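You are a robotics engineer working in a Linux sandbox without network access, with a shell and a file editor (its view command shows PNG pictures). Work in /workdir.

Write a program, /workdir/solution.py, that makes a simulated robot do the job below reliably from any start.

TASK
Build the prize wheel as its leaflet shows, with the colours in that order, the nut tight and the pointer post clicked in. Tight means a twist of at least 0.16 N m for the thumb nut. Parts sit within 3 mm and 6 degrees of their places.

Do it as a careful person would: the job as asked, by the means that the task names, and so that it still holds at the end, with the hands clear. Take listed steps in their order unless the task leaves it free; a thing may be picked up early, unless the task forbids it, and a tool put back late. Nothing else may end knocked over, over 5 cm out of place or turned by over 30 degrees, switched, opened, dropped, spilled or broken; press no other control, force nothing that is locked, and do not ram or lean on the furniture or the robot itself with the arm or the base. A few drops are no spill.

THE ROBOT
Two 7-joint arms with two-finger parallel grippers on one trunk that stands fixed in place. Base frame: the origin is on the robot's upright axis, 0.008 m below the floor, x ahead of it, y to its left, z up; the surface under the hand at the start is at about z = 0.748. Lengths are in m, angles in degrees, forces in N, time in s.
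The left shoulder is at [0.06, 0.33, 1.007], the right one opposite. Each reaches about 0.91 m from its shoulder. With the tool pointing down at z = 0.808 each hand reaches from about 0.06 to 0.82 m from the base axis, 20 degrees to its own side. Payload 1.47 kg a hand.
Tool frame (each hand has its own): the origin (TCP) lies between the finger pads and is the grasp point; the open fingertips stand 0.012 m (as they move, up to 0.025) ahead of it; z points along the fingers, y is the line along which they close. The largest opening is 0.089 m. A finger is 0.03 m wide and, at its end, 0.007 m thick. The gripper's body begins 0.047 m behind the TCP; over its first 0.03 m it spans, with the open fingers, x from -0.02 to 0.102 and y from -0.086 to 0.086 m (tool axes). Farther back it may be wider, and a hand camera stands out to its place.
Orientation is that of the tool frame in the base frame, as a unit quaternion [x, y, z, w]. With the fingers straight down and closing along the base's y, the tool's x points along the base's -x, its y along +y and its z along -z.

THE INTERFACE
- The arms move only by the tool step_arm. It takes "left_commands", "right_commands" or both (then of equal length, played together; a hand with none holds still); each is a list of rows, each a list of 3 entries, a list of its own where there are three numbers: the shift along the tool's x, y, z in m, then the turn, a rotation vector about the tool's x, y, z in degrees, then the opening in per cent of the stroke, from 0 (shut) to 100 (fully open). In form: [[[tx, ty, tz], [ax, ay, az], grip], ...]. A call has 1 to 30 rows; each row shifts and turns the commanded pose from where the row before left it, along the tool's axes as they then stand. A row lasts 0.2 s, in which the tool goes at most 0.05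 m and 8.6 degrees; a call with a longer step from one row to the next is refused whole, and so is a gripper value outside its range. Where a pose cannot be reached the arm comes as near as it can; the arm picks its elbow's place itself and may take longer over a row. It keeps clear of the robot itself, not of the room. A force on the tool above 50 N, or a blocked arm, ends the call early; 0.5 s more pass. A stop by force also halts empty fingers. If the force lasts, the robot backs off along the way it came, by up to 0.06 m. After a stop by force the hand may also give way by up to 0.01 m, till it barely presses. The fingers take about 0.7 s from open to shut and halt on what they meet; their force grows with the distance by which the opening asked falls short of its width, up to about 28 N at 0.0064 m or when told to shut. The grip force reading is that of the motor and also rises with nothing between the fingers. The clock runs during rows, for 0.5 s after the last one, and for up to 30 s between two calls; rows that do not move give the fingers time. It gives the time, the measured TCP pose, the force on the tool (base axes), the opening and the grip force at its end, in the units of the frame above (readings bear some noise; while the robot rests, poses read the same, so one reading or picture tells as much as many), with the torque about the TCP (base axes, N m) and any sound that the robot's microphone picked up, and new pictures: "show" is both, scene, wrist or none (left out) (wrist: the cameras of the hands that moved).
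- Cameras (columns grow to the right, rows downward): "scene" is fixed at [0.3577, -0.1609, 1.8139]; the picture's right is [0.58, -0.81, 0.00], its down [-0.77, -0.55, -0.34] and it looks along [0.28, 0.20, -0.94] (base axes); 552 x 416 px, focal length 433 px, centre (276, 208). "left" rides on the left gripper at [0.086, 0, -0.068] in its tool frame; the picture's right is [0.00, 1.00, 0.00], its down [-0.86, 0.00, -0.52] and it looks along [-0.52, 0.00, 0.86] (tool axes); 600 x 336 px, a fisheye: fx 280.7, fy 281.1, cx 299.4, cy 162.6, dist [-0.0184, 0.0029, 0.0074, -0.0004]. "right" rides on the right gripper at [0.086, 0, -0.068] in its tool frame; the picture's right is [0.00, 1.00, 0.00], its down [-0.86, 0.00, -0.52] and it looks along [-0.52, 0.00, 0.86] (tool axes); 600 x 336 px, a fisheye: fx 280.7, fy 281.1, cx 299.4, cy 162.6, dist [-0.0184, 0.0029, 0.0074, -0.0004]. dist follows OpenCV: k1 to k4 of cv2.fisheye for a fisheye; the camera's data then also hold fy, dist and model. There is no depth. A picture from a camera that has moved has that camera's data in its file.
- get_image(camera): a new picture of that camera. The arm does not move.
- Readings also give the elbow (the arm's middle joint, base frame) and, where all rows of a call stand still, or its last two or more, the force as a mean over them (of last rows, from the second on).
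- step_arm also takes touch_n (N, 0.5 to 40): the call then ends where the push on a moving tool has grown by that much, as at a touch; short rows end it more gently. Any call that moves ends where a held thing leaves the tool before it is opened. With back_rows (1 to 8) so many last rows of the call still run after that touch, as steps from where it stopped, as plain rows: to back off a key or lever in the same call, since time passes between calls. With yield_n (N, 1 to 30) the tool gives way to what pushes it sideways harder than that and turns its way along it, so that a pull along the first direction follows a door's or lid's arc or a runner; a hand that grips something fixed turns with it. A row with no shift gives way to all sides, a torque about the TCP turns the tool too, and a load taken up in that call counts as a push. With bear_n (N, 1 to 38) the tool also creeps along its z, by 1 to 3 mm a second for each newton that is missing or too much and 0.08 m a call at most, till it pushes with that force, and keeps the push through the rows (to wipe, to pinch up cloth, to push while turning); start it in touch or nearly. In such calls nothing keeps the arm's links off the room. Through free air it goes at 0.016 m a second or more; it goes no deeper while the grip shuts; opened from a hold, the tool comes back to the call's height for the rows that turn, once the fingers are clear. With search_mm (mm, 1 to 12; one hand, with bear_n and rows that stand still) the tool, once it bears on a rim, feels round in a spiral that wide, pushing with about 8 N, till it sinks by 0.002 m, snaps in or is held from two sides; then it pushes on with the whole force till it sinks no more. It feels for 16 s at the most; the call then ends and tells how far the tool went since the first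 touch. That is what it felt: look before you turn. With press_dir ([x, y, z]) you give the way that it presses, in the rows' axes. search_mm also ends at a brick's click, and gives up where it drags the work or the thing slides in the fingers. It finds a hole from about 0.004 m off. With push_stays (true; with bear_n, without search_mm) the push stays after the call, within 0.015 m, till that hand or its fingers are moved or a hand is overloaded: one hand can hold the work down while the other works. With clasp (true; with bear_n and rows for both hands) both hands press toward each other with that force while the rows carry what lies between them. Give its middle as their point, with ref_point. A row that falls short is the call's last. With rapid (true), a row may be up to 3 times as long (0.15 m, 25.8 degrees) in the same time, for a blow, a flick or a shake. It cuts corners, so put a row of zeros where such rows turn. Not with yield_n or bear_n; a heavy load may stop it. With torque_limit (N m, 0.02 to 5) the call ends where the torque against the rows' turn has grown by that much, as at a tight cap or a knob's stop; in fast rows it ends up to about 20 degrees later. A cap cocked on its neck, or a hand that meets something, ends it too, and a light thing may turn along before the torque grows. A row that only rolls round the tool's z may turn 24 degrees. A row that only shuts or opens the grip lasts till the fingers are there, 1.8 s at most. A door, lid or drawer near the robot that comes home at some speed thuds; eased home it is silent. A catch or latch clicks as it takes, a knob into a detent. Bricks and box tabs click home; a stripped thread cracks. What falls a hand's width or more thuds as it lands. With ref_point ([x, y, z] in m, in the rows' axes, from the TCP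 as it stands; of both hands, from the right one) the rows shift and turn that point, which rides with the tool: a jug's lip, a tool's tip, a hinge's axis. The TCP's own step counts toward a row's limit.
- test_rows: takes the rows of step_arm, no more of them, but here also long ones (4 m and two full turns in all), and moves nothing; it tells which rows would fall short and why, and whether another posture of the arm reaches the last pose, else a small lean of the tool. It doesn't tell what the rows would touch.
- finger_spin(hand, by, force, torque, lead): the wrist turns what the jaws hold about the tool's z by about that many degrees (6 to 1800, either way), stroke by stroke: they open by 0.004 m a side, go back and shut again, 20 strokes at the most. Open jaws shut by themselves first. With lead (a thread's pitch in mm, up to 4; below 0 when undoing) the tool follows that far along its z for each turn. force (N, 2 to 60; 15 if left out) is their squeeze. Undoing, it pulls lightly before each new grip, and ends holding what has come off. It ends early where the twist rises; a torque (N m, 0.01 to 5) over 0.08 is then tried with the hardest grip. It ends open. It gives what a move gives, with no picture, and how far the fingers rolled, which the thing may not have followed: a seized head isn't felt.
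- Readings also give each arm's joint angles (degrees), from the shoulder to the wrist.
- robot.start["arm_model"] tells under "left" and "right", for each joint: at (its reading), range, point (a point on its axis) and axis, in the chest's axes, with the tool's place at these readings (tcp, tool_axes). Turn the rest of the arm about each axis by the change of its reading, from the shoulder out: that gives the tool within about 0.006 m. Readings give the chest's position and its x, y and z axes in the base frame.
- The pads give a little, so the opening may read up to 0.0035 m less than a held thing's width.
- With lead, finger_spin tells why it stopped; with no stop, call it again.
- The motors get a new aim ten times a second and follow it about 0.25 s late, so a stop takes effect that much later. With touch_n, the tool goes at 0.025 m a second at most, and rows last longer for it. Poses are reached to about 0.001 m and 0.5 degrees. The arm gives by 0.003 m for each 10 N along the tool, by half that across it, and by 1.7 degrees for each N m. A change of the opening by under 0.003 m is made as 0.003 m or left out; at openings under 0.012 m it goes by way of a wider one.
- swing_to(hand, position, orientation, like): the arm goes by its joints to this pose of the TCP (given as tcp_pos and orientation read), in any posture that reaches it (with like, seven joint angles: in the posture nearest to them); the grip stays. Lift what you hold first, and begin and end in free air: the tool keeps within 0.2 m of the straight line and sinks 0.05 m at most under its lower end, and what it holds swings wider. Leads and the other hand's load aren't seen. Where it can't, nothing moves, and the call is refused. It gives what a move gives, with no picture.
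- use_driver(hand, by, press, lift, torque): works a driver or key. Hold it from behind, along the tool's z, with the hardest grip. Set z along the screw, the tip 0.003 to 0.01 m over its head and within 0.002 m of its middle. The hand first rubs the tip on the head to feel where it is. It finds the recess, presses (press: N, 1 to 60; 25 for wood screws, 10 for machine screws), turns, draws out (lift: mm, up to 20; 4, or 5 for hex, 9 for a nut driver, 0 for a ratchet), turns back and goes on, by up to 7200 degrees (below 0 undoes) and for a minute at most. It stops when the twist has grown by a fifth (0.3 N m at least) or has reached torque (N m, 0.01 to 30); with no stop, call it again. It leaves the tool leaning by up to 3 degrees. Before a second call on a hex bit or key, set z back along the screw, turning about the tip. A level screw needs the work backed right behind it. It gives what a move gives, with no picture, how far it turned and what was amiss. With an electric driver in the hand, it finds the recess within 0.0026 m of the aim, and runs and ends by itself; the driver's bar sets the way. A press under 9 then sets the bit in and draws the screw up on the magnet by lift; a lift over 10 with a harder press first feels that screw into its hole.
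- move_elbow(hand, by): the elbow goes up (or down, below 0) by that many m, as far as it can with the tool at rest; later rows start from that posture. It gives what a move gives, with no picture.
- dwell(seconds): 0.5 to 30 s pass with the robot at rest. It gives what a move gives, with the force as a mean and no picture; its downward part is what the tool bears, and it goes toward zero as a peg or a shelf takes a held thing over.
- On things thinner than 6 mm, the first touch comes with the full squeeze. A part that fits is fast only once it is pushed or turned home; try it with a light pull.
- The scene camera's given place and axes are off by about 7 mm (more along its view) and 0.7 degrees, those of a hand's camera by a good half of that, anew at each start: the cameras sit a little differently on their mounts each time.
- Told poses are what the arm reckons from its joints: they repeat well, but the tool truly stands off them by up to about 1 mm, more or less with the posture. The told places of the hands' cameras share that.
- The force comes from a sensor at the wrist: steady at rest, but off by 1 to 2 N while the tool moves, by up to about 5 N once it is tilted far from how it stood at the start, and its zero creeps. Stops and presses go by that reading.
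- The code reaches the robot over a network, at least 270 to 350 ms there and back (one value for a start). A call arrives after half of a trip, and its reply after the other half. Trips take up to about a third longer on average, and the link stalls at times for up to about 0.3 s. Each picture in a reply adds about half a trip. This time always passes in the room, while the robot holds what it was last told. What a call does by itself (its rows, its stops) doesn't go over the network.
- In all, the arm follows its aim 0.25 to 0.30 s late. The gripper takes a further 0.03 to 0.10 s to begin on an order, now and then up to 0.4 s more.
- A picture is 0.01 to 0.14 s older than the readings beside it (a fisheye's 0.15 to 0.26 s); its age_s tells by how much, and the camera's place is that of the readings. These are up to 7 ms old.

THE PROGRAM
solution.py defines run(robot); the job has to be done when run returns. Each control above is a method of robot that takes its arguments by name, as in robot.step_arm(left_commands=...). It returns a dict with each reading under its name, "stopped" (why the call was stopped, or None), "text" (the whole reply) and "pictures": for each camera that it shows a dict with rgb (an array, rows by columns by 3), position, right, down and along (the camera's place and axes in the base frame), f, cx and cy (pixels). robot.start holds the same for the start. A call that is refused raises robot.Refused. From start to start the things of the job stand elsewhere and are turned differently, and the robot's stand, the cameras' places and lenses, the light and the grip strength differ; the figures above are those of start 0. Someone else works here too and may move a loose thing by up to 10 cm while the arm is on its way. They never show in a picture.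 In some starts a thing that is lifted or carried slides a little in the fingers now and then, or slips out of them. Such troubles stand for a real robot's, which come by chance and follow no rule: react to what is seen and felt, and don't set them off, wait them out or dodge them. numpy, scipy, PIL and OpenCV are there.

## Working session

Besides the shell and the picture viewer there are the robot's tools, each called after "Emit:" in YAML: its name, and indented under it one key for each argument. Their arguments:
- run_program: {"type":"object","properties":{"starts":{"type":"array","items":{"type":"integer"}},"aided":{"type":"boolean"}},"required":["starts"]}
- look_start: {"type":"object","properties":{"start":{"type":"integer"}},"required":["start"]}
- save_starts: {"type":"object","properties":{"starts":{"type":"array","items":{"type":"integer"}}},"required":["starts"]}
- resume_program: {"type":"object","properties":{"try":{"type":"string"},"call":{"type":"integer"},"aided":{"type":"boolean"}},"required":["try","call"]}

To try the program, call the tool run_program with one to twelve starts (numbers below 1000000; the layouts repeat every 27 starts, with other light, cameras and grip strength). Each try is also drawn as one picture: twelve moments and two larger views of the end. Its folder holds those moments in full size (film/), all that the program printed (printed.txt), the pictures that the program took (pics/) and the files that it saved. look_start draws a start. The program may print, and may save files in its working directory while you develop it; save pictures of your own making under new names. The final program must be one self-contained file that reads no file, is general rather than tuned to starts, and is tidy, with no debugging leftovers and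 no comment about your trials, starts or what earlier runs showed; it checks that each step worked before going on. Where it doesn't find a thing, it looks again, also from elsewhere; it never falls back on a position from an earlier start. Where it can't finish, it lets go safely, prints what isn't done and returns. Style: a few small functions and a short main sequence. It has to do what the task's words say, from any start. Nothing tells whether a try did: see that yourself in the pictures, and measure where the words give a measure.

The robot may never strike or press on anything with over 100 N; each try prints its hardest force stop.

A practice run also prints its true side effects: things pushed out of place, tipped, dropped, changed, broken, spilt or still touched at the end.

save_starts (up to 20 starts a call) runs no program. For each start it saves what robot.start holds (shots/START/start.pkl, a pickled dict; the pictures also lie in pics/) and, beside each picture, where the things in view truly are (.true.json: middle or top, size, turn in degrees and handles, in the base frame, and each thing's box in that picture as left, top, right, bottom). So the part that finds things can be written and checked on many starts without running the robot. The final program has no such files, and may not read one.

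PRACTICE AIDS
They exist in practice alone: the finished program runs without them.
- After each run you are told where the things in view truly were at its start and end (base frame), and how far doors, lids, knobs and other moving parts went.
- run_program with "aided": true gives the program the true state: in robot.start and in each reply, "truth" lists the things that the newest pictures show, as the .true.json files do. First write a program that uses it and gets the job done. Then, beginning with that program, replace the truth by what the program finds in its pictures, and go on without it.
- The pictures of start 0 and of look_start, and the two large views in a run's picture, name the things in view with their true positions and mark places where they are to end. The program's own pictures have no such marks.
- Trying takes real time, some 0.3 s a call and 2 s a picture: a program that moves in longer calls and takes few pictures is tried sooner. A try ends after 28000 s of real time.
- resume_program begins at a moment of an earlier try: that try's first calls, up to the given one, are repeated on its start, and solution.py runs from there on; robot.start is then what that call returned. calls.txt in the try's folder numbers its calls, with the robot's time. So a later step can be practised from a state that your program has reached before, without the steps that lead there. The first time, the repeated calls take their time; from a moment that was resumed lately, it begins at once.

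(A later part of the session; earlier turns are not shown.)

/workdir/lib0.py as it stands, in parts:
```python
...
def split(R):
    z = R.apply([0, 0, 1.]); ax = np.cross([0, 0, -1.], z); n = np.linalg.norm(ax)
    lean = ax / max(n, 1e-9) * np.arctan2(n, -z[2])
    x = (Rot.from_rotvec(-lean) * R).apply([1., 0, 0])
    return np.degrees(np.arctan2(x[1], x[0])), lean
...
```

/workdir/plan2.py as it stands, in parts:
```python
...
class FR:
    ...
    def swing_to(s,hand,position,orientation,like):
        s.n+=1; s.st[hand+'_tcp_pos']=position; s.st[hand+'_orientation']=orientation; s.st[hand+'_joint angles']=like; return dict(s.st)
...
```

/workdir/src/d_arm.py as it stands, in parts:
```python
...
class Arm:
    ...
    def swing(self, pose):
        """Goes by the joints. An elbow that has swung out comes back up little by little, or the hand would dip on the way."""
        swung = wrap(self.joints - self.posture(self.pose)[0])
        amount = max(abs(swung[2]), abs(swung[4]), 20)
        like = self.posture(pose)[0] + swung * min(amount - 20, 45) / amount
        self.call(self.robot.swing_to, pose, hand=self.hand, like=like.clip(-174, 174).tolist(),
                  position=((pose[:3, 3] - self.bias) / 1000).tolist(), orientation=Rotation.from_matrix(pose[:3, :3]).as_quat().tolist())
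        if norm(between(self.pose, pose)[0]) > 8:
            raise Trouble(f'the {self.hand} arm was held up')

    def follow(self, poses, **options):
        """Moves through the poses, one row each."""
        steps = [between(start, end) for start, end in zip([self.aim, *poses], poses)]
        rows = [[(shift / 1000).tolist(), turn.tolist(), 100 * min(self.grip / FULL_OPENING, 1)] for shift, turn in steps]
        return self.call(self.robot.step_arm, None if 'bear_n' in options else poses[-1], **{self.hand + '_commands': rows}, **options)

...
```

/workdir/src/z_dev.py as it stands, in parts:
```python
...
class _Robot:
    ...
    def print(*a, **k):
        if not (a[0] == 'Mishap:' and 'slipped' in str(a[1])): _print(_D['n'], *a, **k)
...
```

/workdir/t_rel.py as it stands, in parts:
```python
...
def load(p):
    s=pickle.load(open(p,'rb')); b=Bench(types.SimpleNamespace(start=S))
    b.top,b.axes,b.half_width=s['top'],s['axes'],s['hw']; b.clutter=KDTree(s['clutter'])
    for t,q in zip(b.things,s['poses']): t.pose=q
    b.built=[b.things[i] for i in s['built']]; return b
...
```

View /workdir/runs/048_start324013/film.png

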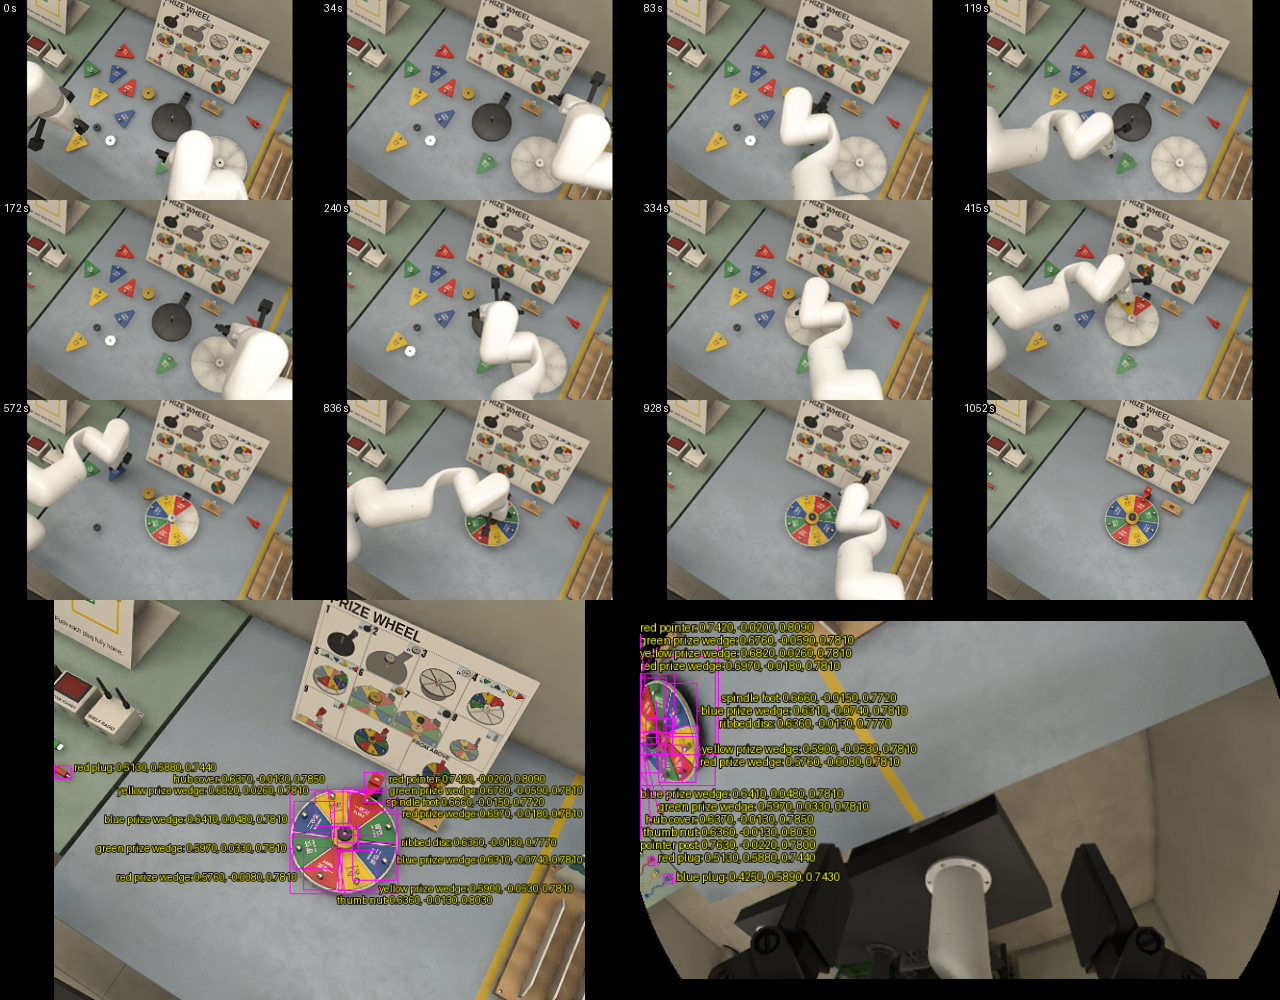

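```bash
cd /workdir && sed -n 335,441p runs/048_start324013/calls.txt | tr '\n' ';' | sed 's/step_arm/S/g; s/swing_to/w/g; s/ s / /g' | cut -c1-3500; echo; ls runs/048_start324013/film; python - <<'E'
import json,glob
for f in sorted(glob.glob('/workdir/runs/048_start324013/pics/*.json'))[-16:]:
    j=json.load(open(f)); print(f.split('/')[-1], {k:(j[k] if k!='position' else [round(x,3) for x in j[k]]) for k in j if k in('position','time_s','age_s')})
print(j.keys())
E
```

```text
335 698.7 w;336 701.8 S;337 705.4 S;338 709.1 S;339 710.4 S;340 711.7 S;341 773.0 finger_spin;342 835.9 finger_spin;343 859.6 finger_spin;344 861.3 S;345 862.9 S;346 864.1 S;347 866.5 w;348 868.0 w;349 869.8 w;350 871.6 w;351 873.0 w;352 875.4 w;353 877.4 S;354 880.5 w;355 882.2 S;356 883.8 S;357 888.7 S;358 890.0 S;359 892.2 S;360 893.6 w;361 895.2 S;362 896.5 S;363 897.7 S;364 899.6 S;365 901.1 S;366 902.8 w;367 904.3 w;368 905.5 S;369 909.1 w;370 911.2 S;371 912.6 w;372 913.9 S;373 919.8 w;374 921.3 S;375 923.0 S;376 927.9 S;377 929.3 S;378 931.6 S;379 933.0 w;380 934.3 S;381 935.8 S;382 939.7 S;383 942.5 S;384 943.6 w;385 944.9 S;386 946.5 S;387 948.0 S;388 949.3 S;389 951.6 w;390 953.2 w;391 955.4 w;392 956.9 S;393 960.9 S;394 962.9 S;395 964.4 S;396 966.2 S;397 968.0 w;398 969.5 w;399 971.7 w;400 973.1 w;401 975.2 w;402 978.6 S;403 979.9 S;404 981.5 S;405 984.2 w;406 985.7 w;407 987.3 w;408 989.1 w;409 990.9 w;410 993.0 w;411 994.5 S;412 998.5 S;413 1000.5 S;414 1002.0 S;415 1003.9 S;416 1005.0 w;417 1006.9 w;418 1008.9 w;419 1010.5 w;420 1012.2 w;421 1013.5 w;422 1014.8 S;423 1016.4 S;424 1018.7 S;425 1022.5 S;426 1023.8 S;427 1025.5 S;428 1026.9 S;429 1028.2 S;430 1030.6 S;431 1032.7 w;432 1035.0 w;433 1036.4 w;434 1037.9 w;435 1040.4 w;436 1041.9 w;437 1043.4 w;438 1045.5 S;439 1048.2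 w;440 1049.8 w;441 1052.2 w;

00_0s.png
01_34s.png
02_83s.png
03_119s.png
04_172s.png
05_240s.png
06_334s.png
07_415s.png
08_572s.png
09_836s.png
10_928s.png
11_1052s.png
366_left.json {'position': [0.564, 0.219, 0.918], 'age_s': 0.238}
375_left.json {'position': [0.716, -0.041, 0.925], 'age_s': 0.226}
394_left.json {'position': [0.718, -0.037, 0.978], 'age_s': 0.222}
401_right.json {'position': [0.657, 0.002, 1.031], 'age_s': 0.213}
404_right.json {'position': [0.814, -0.131, 0.977], 'age_s': 0.2}
417_right.json {'position': [0.656, 0.003, 1.031], 'age_s': 0.229}
419_right.json {'position': [0.76, -0.176, 1.032], 'age_s': 0.199}
421_right.json {'position': [0.736, -0.09, 1.031], 'age_s': 0.221}
423_right.json {'position': [0.813, -0.132, 0.978], 'age_s': 0.23}
430_right.json {'position': [0.82, -0.022, 0.935], 'age_s': 0.211}
438_right.json {'position': [0.815, -0.024, 0.982], 'age_s': 0.219}
442_right.json {'position': [0.8, -0.253, 0.932], 'age_s': 0.225}
462_left.json {'position': [0.415, -0.066, 0.944], 'age_s': 0.242}
473_left.json {'position': [0.822, -0.026, 0.96], 'age_s': 0.245}
480_left.json {'position': [0.812, -0.025, 1.008], 'age_s': 0.214}
490_right.json {'position': [0.658, 0.002, 1.032], 'age_s': 0.205}
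dict_keys(['position', 'right', 'down', 'along', 'f', 'cx', 'cy', 'fy', 'dist', 'model', 'age_s'])
```

```bash
cd /workdir && python - <<'E'
import cv2,numpy as np
n='401_right 404_right 417_right 419_right 421_right 423_right 430_right 438_right 442_right'.split()
ims=[cv2.imread(f'runs/048_start324013/pics/{k}.png') for k in n]
for i,k in zip(ims,n): cv2.putText(i,k,(5,20),0,0.7,(0,255,255),2)
cv2.imwrite('/tmp/m.png',np.vstack([np.hstack(ims[i:i+3]) for i in (0,3,6)]))
E
```

```text
(no output)
```

View /tmp/m.png

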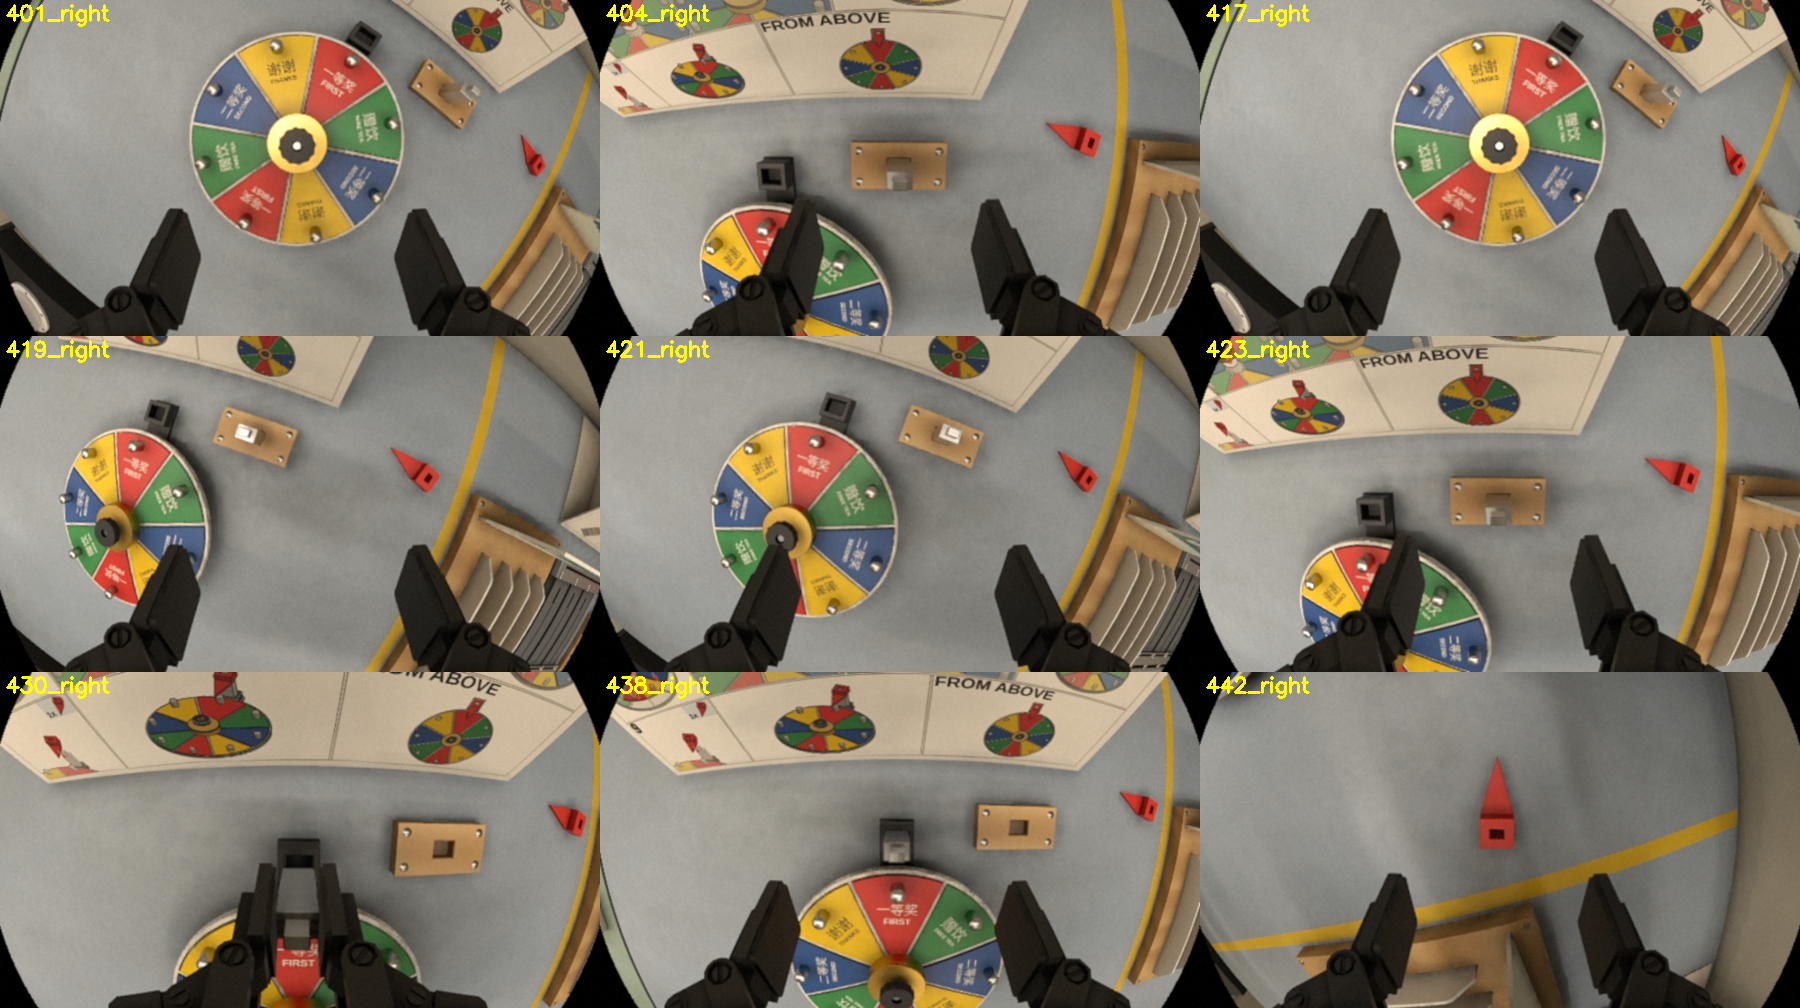

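```bash
cd /workdir && cat > solution.py <<'E'
def run(robot):
    s = robot.start
    print({k: s[k] for k in s if k.startswith('right') or k == 'stopped'})
    r = robot.get_image(camera='right')
    for t in r.get('truth', []):
        if 'post' in str(t)[:60] or 'holder' in str(t)[:60]:
            print(t)
    r = robot.get_image(camera='scene')
E
```

```text
(no output)
```

Emit:
resume_program:
  try: "048_start324013"
  call: 359
  aided: true

```text
start 324013: the program ran to its end; ended at 893 s after 2 calls; force stops 0; side effects: pw post is still touched; picture: runs/049_start324013/film.png
truly, at the start (base frame, m): spindle foot middle [0.666, -0.015, 0.772], turned -94.0 degrees; thrust bearing middle [0.46, 0.167, 0.742], turned 83.0 degrees; ribbed disc middle [0.567, -0.243, 0.751], turned -95.0 degrees; red prize wedge middle [0.696, 0.213, 0.75], turned 86.0 degrees; yellow prize wedge middle [0.59, 0.312, 0.75], turned -93.0 degrees; blue prize wedge middle [0.575, 0.161, 0.75], turned 64.0 degrees; green prize wedge middle [0.699, 0.412, 0.75], turned 143.0 degrees; red prize wedge middle [0.834, 0.307, 0.75], turned -5.0 degrees; yellow prize wedge middle [0.389, 0.284, 0.75], turned -109.0 degrees; blue prize wedge middle [0.72, 0.295, 0.75], turned -90.0 degrees; green prize wedge middle [0.47, -0.062, 0.75], turned -106.0 degrees; hub cover middle [0.702, 0.125, 0.746], turned 105.0 degrees; red pointer middle [0.783, -0.302, 0.745], turned 158.0 degrees; thumb nut middle [0.482, 0.24, 0.745], turned -76.0 degrees; pointer post middle [0.763, -0.132, 0.776], turned -94.0 degrees; lane divider middle [0.613, -0.424, 0.769], turned -94.0 degrees
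truly, at the end (base frame, m): spindle foot middle [0.666, -0.015, 0.772], turned -94.0 degrees; thrust bearing middle [0.636, -0.013, 0.758], turned 80.0 degrees; ribbed disc middle [0.636, -0.013, 0.777], turned -94.0 degrees; red prize wedge middle [0.697, -0.018, 0.781], turned -94.0 degrees; yellow prize wedge middle [0.682, 0.026, 0.781], turned -49.0 degrees; blue prize wedge middle [0.641, 0.048, 0.781], turned -5.0 degrees; green prize wedge middle [0.676, -0.059, 0.781], turned -139.0 degrees; red prize wedge middle [0.576, -0.008, 0.781], turned 86.0 degrees; yellow prize wedge middle [0.59, -0.053, 0.781], turned 131.0 degrees; blue prize wedge middle [0.631, -0.074, 0.781], turned 176.0 degrees; green prize wedge middle [0.597, 0.033, 0.781], turned 40.0 degrees; hub cover middle [0.637, -0.013, 0.785], turned 100.0 degrees; red pointer middle [0.783, -0.302, 0.745], turned 158.0 degrees; thumb nut middle [0.636, -0.013, 0.803], turned 50.0 degrees; pointer post middle [0.764, -0.132, 0.776], turned -94.0 degrees; prize wheel leaflet middle [0.926, -0.003, 0.87], turned -94.0 degrees
{'stopped': None, 'right_tcp_pos': [0.7639, -0.1314, 0.8295], 'right_orientation': [0.984, -0.029, 0.174, 0.006], 'right_ft_force': [0.4, -0.1, -0.1], 'right_wrist_torque': [0.02, 0.06, 0.0], 'right_grip_width': 0.0156, 'right_grasp_force': 2.1, 'right_joint angles': [20.7, 48.1, -5.0, 75.8, -5.8, 37.8, 25.4], 'right_elbow': [0.2979, -0.2451, 1.164], "right joints allow a turn about the tool's z of": [170.0, -220.0]}
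{'name': 'pointer post', 'centre': [0.764, -0.132, 0.776], 'size': [0.018, 0.013, 0.069], 'yaw': -94.0, 'tilt': 1, 'foot_top_z': [0.741, 0.81]}
```

Emit:
resume_program:
  try: "048_start324013"
  call: 360
  aided: true

```text
start 324013: the program ran to its end; ended at 895 s after 2 calls; force stops 0; side effects: pw post is still touched; picture: runs/050_start324013/film.png
truly, at the start (base frame, m): spindle foot middle [0.666, -0.015, 0.772], turned -94.0 degrees; thrust bearing middle [0.46, 0.167, 0.742], turned 83.0 degrees; ribbed disc middle [0.567, -0.243, 0.751], turned -95.0 degrees; red prize wedge middle [0.696, 0.213, 0.75], turned 86.0 degrees; yellow prize wedge middle [0.59, 0.312, 0.75], turned -93.0 degrees; blue prize wedge middle [0.575, 0.161, 0.75], turned 64.0 degrees; green prize wedge middle [0.699, 0.412, 0.75], turned 143.0 degrees; red prize wedge middle [0.834, 0.307, 0.75], turned -5.0 degrees; yellow prize wedge middle [0.389, 0.284, 0.75], turned -109.0 degrees; blue prize wedge middle [0.72, 0.295, 0.75], turned -90.0 degrees; green prize wedge middle [0.47, -0.062, 0.75], turned -106.0 degrees; hub cover middle [0.702, 0.125, 0.746], turned 105.0 degrees; red pointer middle [0.783, -0.302, 0.745], turned 158.0 degrees; thumb nut middle [0.482, 0.24, 0.745], turned -76.0 degrees; pointer post middle [0.763, -0.132, 0.776], turned -94.0 degrees; lane divider middle [0.613, -0.424, 0.769], turned -94.0 degrees
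truly, at the end (base frame, m): spindle foot middle [0.666, -0.015, 0.772], turned -94.0 degrees; ribbed disc middle [0.636, -0.013, 0.777], turned -94.0 degrees; red prize wedge middle [0.697, -0.018, 0.781], turned -94.0 degrees; yellow prize wedge middle [0.682, 0.026, 0.781], turned -49.0 degrees; blue prize wedge middle [0.641, 0.048, 0.781], turned -5.0 degrees; green prize wedge middle [0.676, -0.059, 0.781], turned -139.0 degrees; red prize wedge middle [0.576, -0.008, 0.781], turned 86.0 degrees; yellow prize wedge middle [0.59, -0.053, 0.781], turned 131.0 degrees; blue prize wedge middle [0.631, -0.074, 0.781], turned 176.0 degrees; green prize wedge middle [0.597, 0.033, 0.781], turned 40.0 degrees; hub cover middle [0.637, -0.013, 0.785], turned 100.0 degrees; red pointer middle [0.783, -0.302, 0.745], turned 158.0 degrees; thumb nut middle [0.636, -0.013, 0.803], turned 50.0 degrees; pointer post middle [0.762, -0.02, 0.807], turned -94.0 degrees; prize wheel leaflet middle [0.926, -0.003, 0.87], turned -94.0 degrees; blue plug middle [0.425, 0.589, 0.743], turned 176.0 degrees
{'stopped': None, 'right_tcp_pos': [0.7621, -0.0192, 0.8433], 'right_orientation': [0.984, -0.032, 0.173, 0.009], 'right_ft_force': [-0.2, 0.2, -0.4], 'right_wrist_torque': [0.0, -0.02, 0.0], 'right_grip_width': 0.018, 'right_grasp_force': 28.3, 'right_joint angles': [29.4, 58.3, -6.1, 54.9, -6.8, 50.0, 34.3], 'right_elbow': [0.3039, -0.1991, 1.117]}
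{'name': 'pointer post', 'centre': [0.762, -0.02, 0.807], 'size': [0.018, 0.013, 0.069], 'yaw': -94.0, 'tilt': 0, 'foot_top_z': [0.773, 0.842]}
```

```bash
cd /workdir && cp final_v1.py solution.py && cat src/b_parts.py && sed -n 1,200p src/a_camera.py
```

```text
# ---------------------------------------------------------------- the kit

def ring(radius, count=32):
    angles = np.arange(count) * 2 * np.pi / count
    return radius / np.cos(np.pi / count) * np.c_[np.cos(angles), np.sin(angles)]


def oblong(length, width, x=0, yaw=0):
    corners = np.array([(-1, -1, 0), (1, -1, 0), (1, 1, 0), (-1, 1, 0)]) * (length / 2, width / 2, 0)
    return apply(flat(yaw=yaw) @ flat(x), corners)[:, :2]


def level(outline, height):
    return np.c_[outline, np.full(len(outline), height)]


class Shape:
    """Convex prisms (outline, bottom, top), further edges (outline, heights), and fillers: prisms whose edges don't show.

    It looks the same after a turn by period (0: round). Its grips tell, for turns of the hand about its z axis,
    its width between the pads, how far above its underside the fingertips stay, and what speaks against that grip.
    Each of its falls (a yaw and the turn about x and y that undoes it) leaves it lying as another shape, gripped at the pinch.
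    """

    def __init__(self, prisms, lines=(), period=360, grips=(), fillers=(), stand=np.eye(4), falls=(), pinch=(0, 0, 0)):
        self.period, self.grips, self.stand = period, grips, stand
        self.twist = {0: 0, 45: 22}.get(period, 6)
        loops = [level(outline, height) for outline, *heights in [*prisms, *lines] for height in heights]
        sides = [side for loop in loops for side in zip(loop, np.roll(loop, -1, 0))]
        for outline, bottom, top in prisms:
            if len(outline) < 5 and top - bottom > 10:
                sides += zip(level(outline, bottom), level(outline, top))
        marks = [(a + (b - a) * (i + 0.5) / count, unit(b - a)) for a, b in sides
                 for count in [max(1, int(norm(b - a) ** 0.6 - 1))] for i in range(count)]
        self.points = apply(stand, [point for point, _ in marks])
        self.ahead = apply(stand, [point + 0.1 * tangent for point, tangent in marks])
        self.corners = [apply(stand, np.vstack([level(outline, z) for z in heights])) for outline, *heights in [*prisms, *fillers]]
        faces = [np.unique(ConvexHull(corners).equations.round(5), axis=0) for corners in self.corners]
        self.faces, self.firsts = np.vstack(faces), np.cumsum([0] + [len(f) for f in faces[:-1]])
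        self.radius, self.height = np.hypot(*np.vstack(self.corners)[:, :2].T).max(), np.vstack(self.corners)[:, 2].max()
        self.fallen = []
        for yaw, *turn in falls:
            lying = self.resting(inv(frame(pinch) @ flat(yaw=yaw) @ frame(turn=(*turn, 0))))
            across = apply(lying, np.vstack(self.corners))[:, 1]
            lying[1, 3] -= (across.min() + across.max()) / 2
            self.fallen.append(Shape(prisms, lines, period if 180 in turn else 360, by_faces(0, np.ptp(across), 1.5), fillers, lying))

    def resting(self, pose):
        """The pose, raised or lowered so that the shape's lowest corner is at height zero."""
        return raised(pose, -apply(pose, np.vstack(self.corners))[:, 2].min())


class Thing:
    def __init__(self, name, shape, colour):
        self.name, self.upright, self.shape, self.colour, self.pose = name, shape, shape, colour, None

    def tipped(self):
        return self.shape is not self.upright

    def outside(self, points):
        """How far the points lie outside each of its faces."""
        return apply(inv(self.pose), points) @ self.shape.faces[:, :3].T + self.shape.faces[:, 3]

    def distance(self, points):
        return np.maximum.reduceat(self.outside(points), self.shape.firsts, 1).min(1)

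    def hides(self, points, eye):
        near, far = self.outside(points) + 0.2, self.outside([eye]) + 0.2
        crossing = near / (near - far + 1e-9)
        enter = np.maximum.reduceat(np.where(near > far, crossing, 0), self.shape.firsts, 1)
        leave = np.minimum.reduceat(np.where(near > far, 1, crossing), self.shape.firsts, 1)
        return (np.maximum(enter, 0) < leave).any(1)


def move(things, motion):
    for thing in things:
        thing.pose = motion @ thing.pose


def all_round(width, floor, blind=0):
    """Grips on a round shank; blind is the drawback of having the camera on the side of the x axis."""
    return [(turn, width, floor, blind * max(np.cos(np.radians(turn)), 0)) for turn in range(0, 360, 15)]


def by_faces(turn, width, floor, drawback=0, skew=0):
    """Grips from two opposite sides, up to skew off square; the closing jaws turn the part straight."""
    return [(turn + side + off, width, floor, drawback + abs(off) * 1.5) for side in (0, 180) for off in range(-skew, skew + 1, 6)]


PEG_RADIUS, SOCKET_RADIUS, SPINDLE_TOP = 88.8, 125.7, 70
THREAD_LENGTH, PITCH, TIGHT = 7.5, 1.25, 0.22
ON_THE_RIM = frame((0, 0, 4.5), (0, -5, 0))
FOOT = Shape([(ring(79.8, 60), 0, 10), (oblong(62, 30, 108.5), 0, 7), (oblong(23.8, 28, SOCKET_RADIUS), 0, 23),
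              (ring(4, 12), 0, SPINDLE_TOP)], [(oblong(14.3, 19.4, SOCKET_RADIUS), 23)])
BEARING = Shape([(ring(19.8), 0, 10)], [(ring(4.2, 12), 10)], 0, all_round(39.8, 1.5), falls=[(0, 0, 90)], pinch=(0, 0, 5))
RIBS = [oblong(86, 2.7, 59, 22.5 + 45 * k) for k in range(8)]
DISC = Shape([], [(ring(16), 27), (ring(105.1, 60), 10), (ring(102, 60)[::-1], 10)] + [(rib, 10.2) for rib in RIBS], 45, all_round(32, 12),
             [(ring(16), 5, 27), (ring(105, 60), 0, 8)])
WEDGE = Shape([(np.array([(19.5, 6.5), (19.5, -6.5), *[(100.2 * np.cos(a), 100.2 * np.sin(a)) for a in np.linspace(-0.379, 0.379, 9)]])
                - (PEG_RADIUS, 0), 0, 6)], grips=all_round(12, 8.5, 6), fillers=[(ring(6, 10), 0, 24)],
              falls=[(49, -46, 142), (-49, 46, 142)], pinch=(-29, 0, 3))
COVER = Shape([(ring(25.9), 0, 18.3)], [(ring(3.8, 12)[::-1], 18.3)], 0, all_round(51.8, 3), falls=[(0, 0, 90)], pinch=(0, 0, 9))
NUT = Shape([(ring(14.3), 6, 16)], [(ring(4, 12), 16)], 0, all_round(29, 3), [(ring(8, 12), 0, 6)],
            falls=[(0, 0, 90), (0, 0, 180)], pinch=(0, 0, 11))
POST = Shape([(oblong(12, 18), 0, 56), (oblong(6, 10), 56, 69.5)], period=180, grips=by_faces(0, 18, 32),
             falls=[(0, 0, 90), (90, 0, 90)], pinch=(0, 0, 38))
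POINTER = Shape([(oblong(22.2, 24.2), 0, 15.5), (np.array([(11, -11.8), (52.5, 0), (11, 11.8)]), 0, 4)],
                [(oblong(6.6, 10)[::-1], 0, 15.5)],
                grips=by_faces(0, 24, 2, 0, 24) + by_faces(90, 22, 6, 15, 24) + by_faces(45, 28, 6, 60, 12) + by_faces(135, 28, 6, 60, 12),
                falls=[(90, 0, 90), (-90, 0, 90), (0, 0, 90), (0, 0, 180)], pinch=(0, 0, 4))
HOLDER = Shape([(oblong(40, 80), 0, 14)], period=180)
LEAFLET = Shape([(np.array([(-96, 0), (97, 0), (38, 265)]), -210, 210)], stand=frame(turn=(90, 0, 0)))
SPOT = Shape([(ring(3, 6), -1, 0)], grips=all_round(0, 0))
LEAFLET_HEM = Shape([(oblong(24, 424, -85), 0, 1)])
"""Builds the prize wheel. Lengths are in mm and angles in degrees; a pose is a 4x4 matrix in the base frame."""
from collections import namedtuple

import cv2
import numpy as np
from numpy.linalg import inv, norm
from scipy.spatial import ConvexHull, KDTree
from scipy.spatial.transform import Rotation


class Trouble(Exception):
    """A step did not work out."""


# ---------------------------------------------------------------- poses

def frame(shift=(0, 0, 0), turn=(0, 0, 0)):
    pose = np.eye(4)
    pose[:3, :3], pose[:3, 3] = cv2.Rodrigues(np.radians(turn))[0], shift
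    return pose


def flat(x=0, y=0, z=0, yaw=0):
    return frame((x, y, z), (0, 0, yaw))


def tool_pose(x, y, z, yaw, tilt, cant=0):
    """The tool pointing down with its camera toward yaw, the fingers leaning that way by tilt and sideways by cant."""
    return flat(x, y, z, yaw) @ frame(turn=(180 + cant, 0, 0)) @ frame(turn=(0, tilt, 0))


def raised(pose, height):
    return flat(z=height) @ pose


def about(pivot, change):
    """The motion that shifts and turns by change in the pivot's axes."""
    return pivot @ frame(change[:3], change[3:]) @ inv(pivot)


def between(start, end):
    """The shift and the turn that lead from start to end, in the axes of start."""
    step = inv(start) @ end
    return step[:3, 3], Rotation.from_matrix(step[:3, :3]).as_rotvec(degrees=True)


def apply(pose, points):
    return np.asarray(points) @ pose[:3, :3].T + pose[:3, 3]


def bearing_of(vector):
    return np.degrees(np.arctan2(vector[1], vector[0]))


def yaw_of(pose):
    return bearing_of(pose[:, 0])


def wrap(angle, period=360):
    return (angle + period / 2) % period - period / 2


def apart(a, b):
    return norm(a[:2, 3] - b[:2, 3])


def unit(vectors):
    return vectors / (norm(vectors, axis=-1, keepdims=True) + 1e-12)


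def lattice(*axes):
    return np.stack(np.meshgrid(*axes, indexing='ij'), -1).reshape(-1, len(axes)).astype(float)


def fingertip(opening):
    """How far the fingertips stand ahead of the TCP."""
    return np.sqrt(55 ** 2 - (opening / 2 - 9) ** 2) - 30


# ---------------------------------------------------------------- pictures

class View:
    """A picture from an arm's camera."""

    def __init__(self, picture, arm):
        self.lens, self.mount, self.bias = picture, arm.mount, arm.bias
        self.told = frame(np.multiply(picture['position'], 1000))
        self.told[:3, :3] = np.transpose([picture[axis] for axis in ('right', 'down', 'along')])
        rgb = cv2.GaussianBlur(np.float32(picture['rgb']) / 255, (0, 0), 0.7)
        self.lab, self.tone = cv2.cvtColor(rgb, cv2.COLOR_RGB2Lab), np.log(rgb + 0.02)
        self.clear = np.zeros(rgb.shape[:2], np.uint8)
        cv2.circle(self.clear[3:-20], (int(picture['cx']), int(picture['cy'])), 275, 1, -1)
        margin = 0.5 if arm.mount.any() else 7
        pad, tip, half = arm.opening / 2 - margin, fingertip(arm.opening) + margin, 15 + margin
        finger = np.vstack([lattice((-half, half), (pad, pad + 2 * margin + thick), [tip - back]) for thick, back in ((8, 0), (18, 52))])
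        knuckle = lattice((-20, 20), (pad + 4, pad + 48), (-47, tip - 42))
        for part in (finger, knuckle, finger * (1, -1, 1), knuckle * (1, -1, 1)):
            cv2.fillConvexPoly(self.clear, cv2.convexHull(np.int32(self.project(apply(arm.pose, part)))), 0)

    def camera(self):
        return frame(self.bias) @ self.told @ frame(self.mount[:3], self.mount[3:])

    def shows(self, points):
        return sample(self.clear, self.project(points)[None], cv2.INTER_NEAREST)[0] > 0

    def tones(self, points):
        """The colours of those of the points that it shows."""
        return sample(self.tone, self.project(points)[None])[0, self.shows(points)]

    def project(self, points):
        x, y, z = np.moveaxis(apply(inv(self.camera()), points), -1, 0)
        radius = np.hypot(x, y) + 1e-9
        angle = np.arctan2(radius, z)
        scale = angle * np.polyval([*self.lens['dist'][::-1], 1], angle ** 2) / radius
        return np.stack([self.lens['cx'] + self.lens['f'] * scale * x, self.lens['cy'] + self.lens['fy'] * scale * y], -1)


def sample(image, pixels, method=cv2.INTER_LINEAR):
    return cv2.remap(image, np.float32(pixels), None, method)
```

```bash
cd /workdir && cat > solution.py <<'E'
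def run(robot):
    keys = ('stopped', 'right_tcp_pos', 'right_ft_force', 'right_grip_width', 'right_grasp_force')
    print([robot.start[k] for k in keys])
    r = robot.swing_to(hand='right', position=[0.7621, -0.0192, 0.8433], orientation=[0.984, -0.032, 0.173, 0.009],
                       like=[29.4, 58.3, 0, 54.9, 0, 50.0, 34.3])
    print([r[k] for k in keys])
E
```

```text
(no output)
```

Emit:
resume_program:
  try: "048_start324013"
  call: 359

```text
start 324013: the program ran to its end; ended at 894 s after 1 calls; force stops 0; side effects: pw post is still touched; picture: runs/051_start324013/film.png
truly, at the start (base frame, m): spindle foot middle [0.666, -0.015, 0.772], turned -94.0 degrees; thrust bearing middle [0.46, 0.167, 0.742], turned 83.0 degrees; ribbed disc middle [0.567, -0.243, 0.751], turned -95.0 degrees; red prize wedge middle [0.696, 0.213, 0.75], turned 86.0 degrees; yellow prize wedge middle [0.59, 0.312, 0.75], turned -93.0 degrees; blue prize wedge middle [0.575, 0.161, 0.75], turned 64.0 degrees; green prize wedge middle [0.699, 0.412, 0.75], turned 143.0 degrees; red prize wedge middle [0.834, 0.307, 0.75], turned -5.0 degrees; yellow prize wedge middle [0.389, 0.284, 0.75], turned -109.0 degrees; blue prize wedge middle [0.72, 0.295, 0.75], turned -90.0 degrees; green prize wedge middle [0.47, -0.062, 0.75], turned -106.0 degrees; hub cover middle [0.702, 0.125, 0.746], turned 105.0 degrees; red pointer middle [0.783, -0.302, 0.745], turned 158.0 degrees; thumb nut middle [0.482, 0.24, 0.745], turned -76.0 degrees; pointer post middle [0.763, -0.132, 0.776], turned -94.0 degrees; lane divider middle [0.613, -0.424, 0.769], turned -94.0 degrees
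truly, at the end (base frame, m): spindle foot middle [0.666, -0.015, 0.772], turned -94.0 degrees; ribbed disc middle [0.636, -0.013, 0.777], turned -94.0 degrees; red prize wedge middle [0.697, -0.018, 0.781], turned -94.0 degrees; yellow prize wedge middle [0.682, 0.026, 0.781], turned -49.0 degrees; blue prize wedge middle [0.641, 0.048, 0.781], turned -5.0 degrees; green prize wedge middle [0.676, -0.059, 0.781], turned -139.0 degrees; red prize wedge middle [0.576, -0.008, 0.781], turned 86.0 degrees; yellow prize wedge middle [0.59, -0.053, 0.781], turned 131.0 degrees; blue prize wedge middle [0.631, -0.074, 0.781], turned 176.0 degrees; green prize wedge middle [0.597, 0.033, 0.781], turned 40.0 degrees; hub cover middle [0.637, -0.013, 0.785], turned 100.0 degrees; red pointer middle [0.783, -0.302, 0.745], turned 158.0 degrees; thumb nut middle [0.636, -0.013, 0.803], turned 50.0 degrees; pointer post middle [0.762, -0.02, 0.807], turned -94.0 degrees; prize wheel leaflet middle [0.926, -0.003, 0.87], turned -94.0 degrees; blue plug middle [0.425, 0.589, 0.743], turned 176.0 degrees
[None, [0.7638, -0.1314, 0.8292], [0.3, -0.2, -0.5], 0.018, 28.3]
[None, [0.7621, -0.0195, 0.8435], [-0.2, 0.2, -0.4], 0.018, 28.3]
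```

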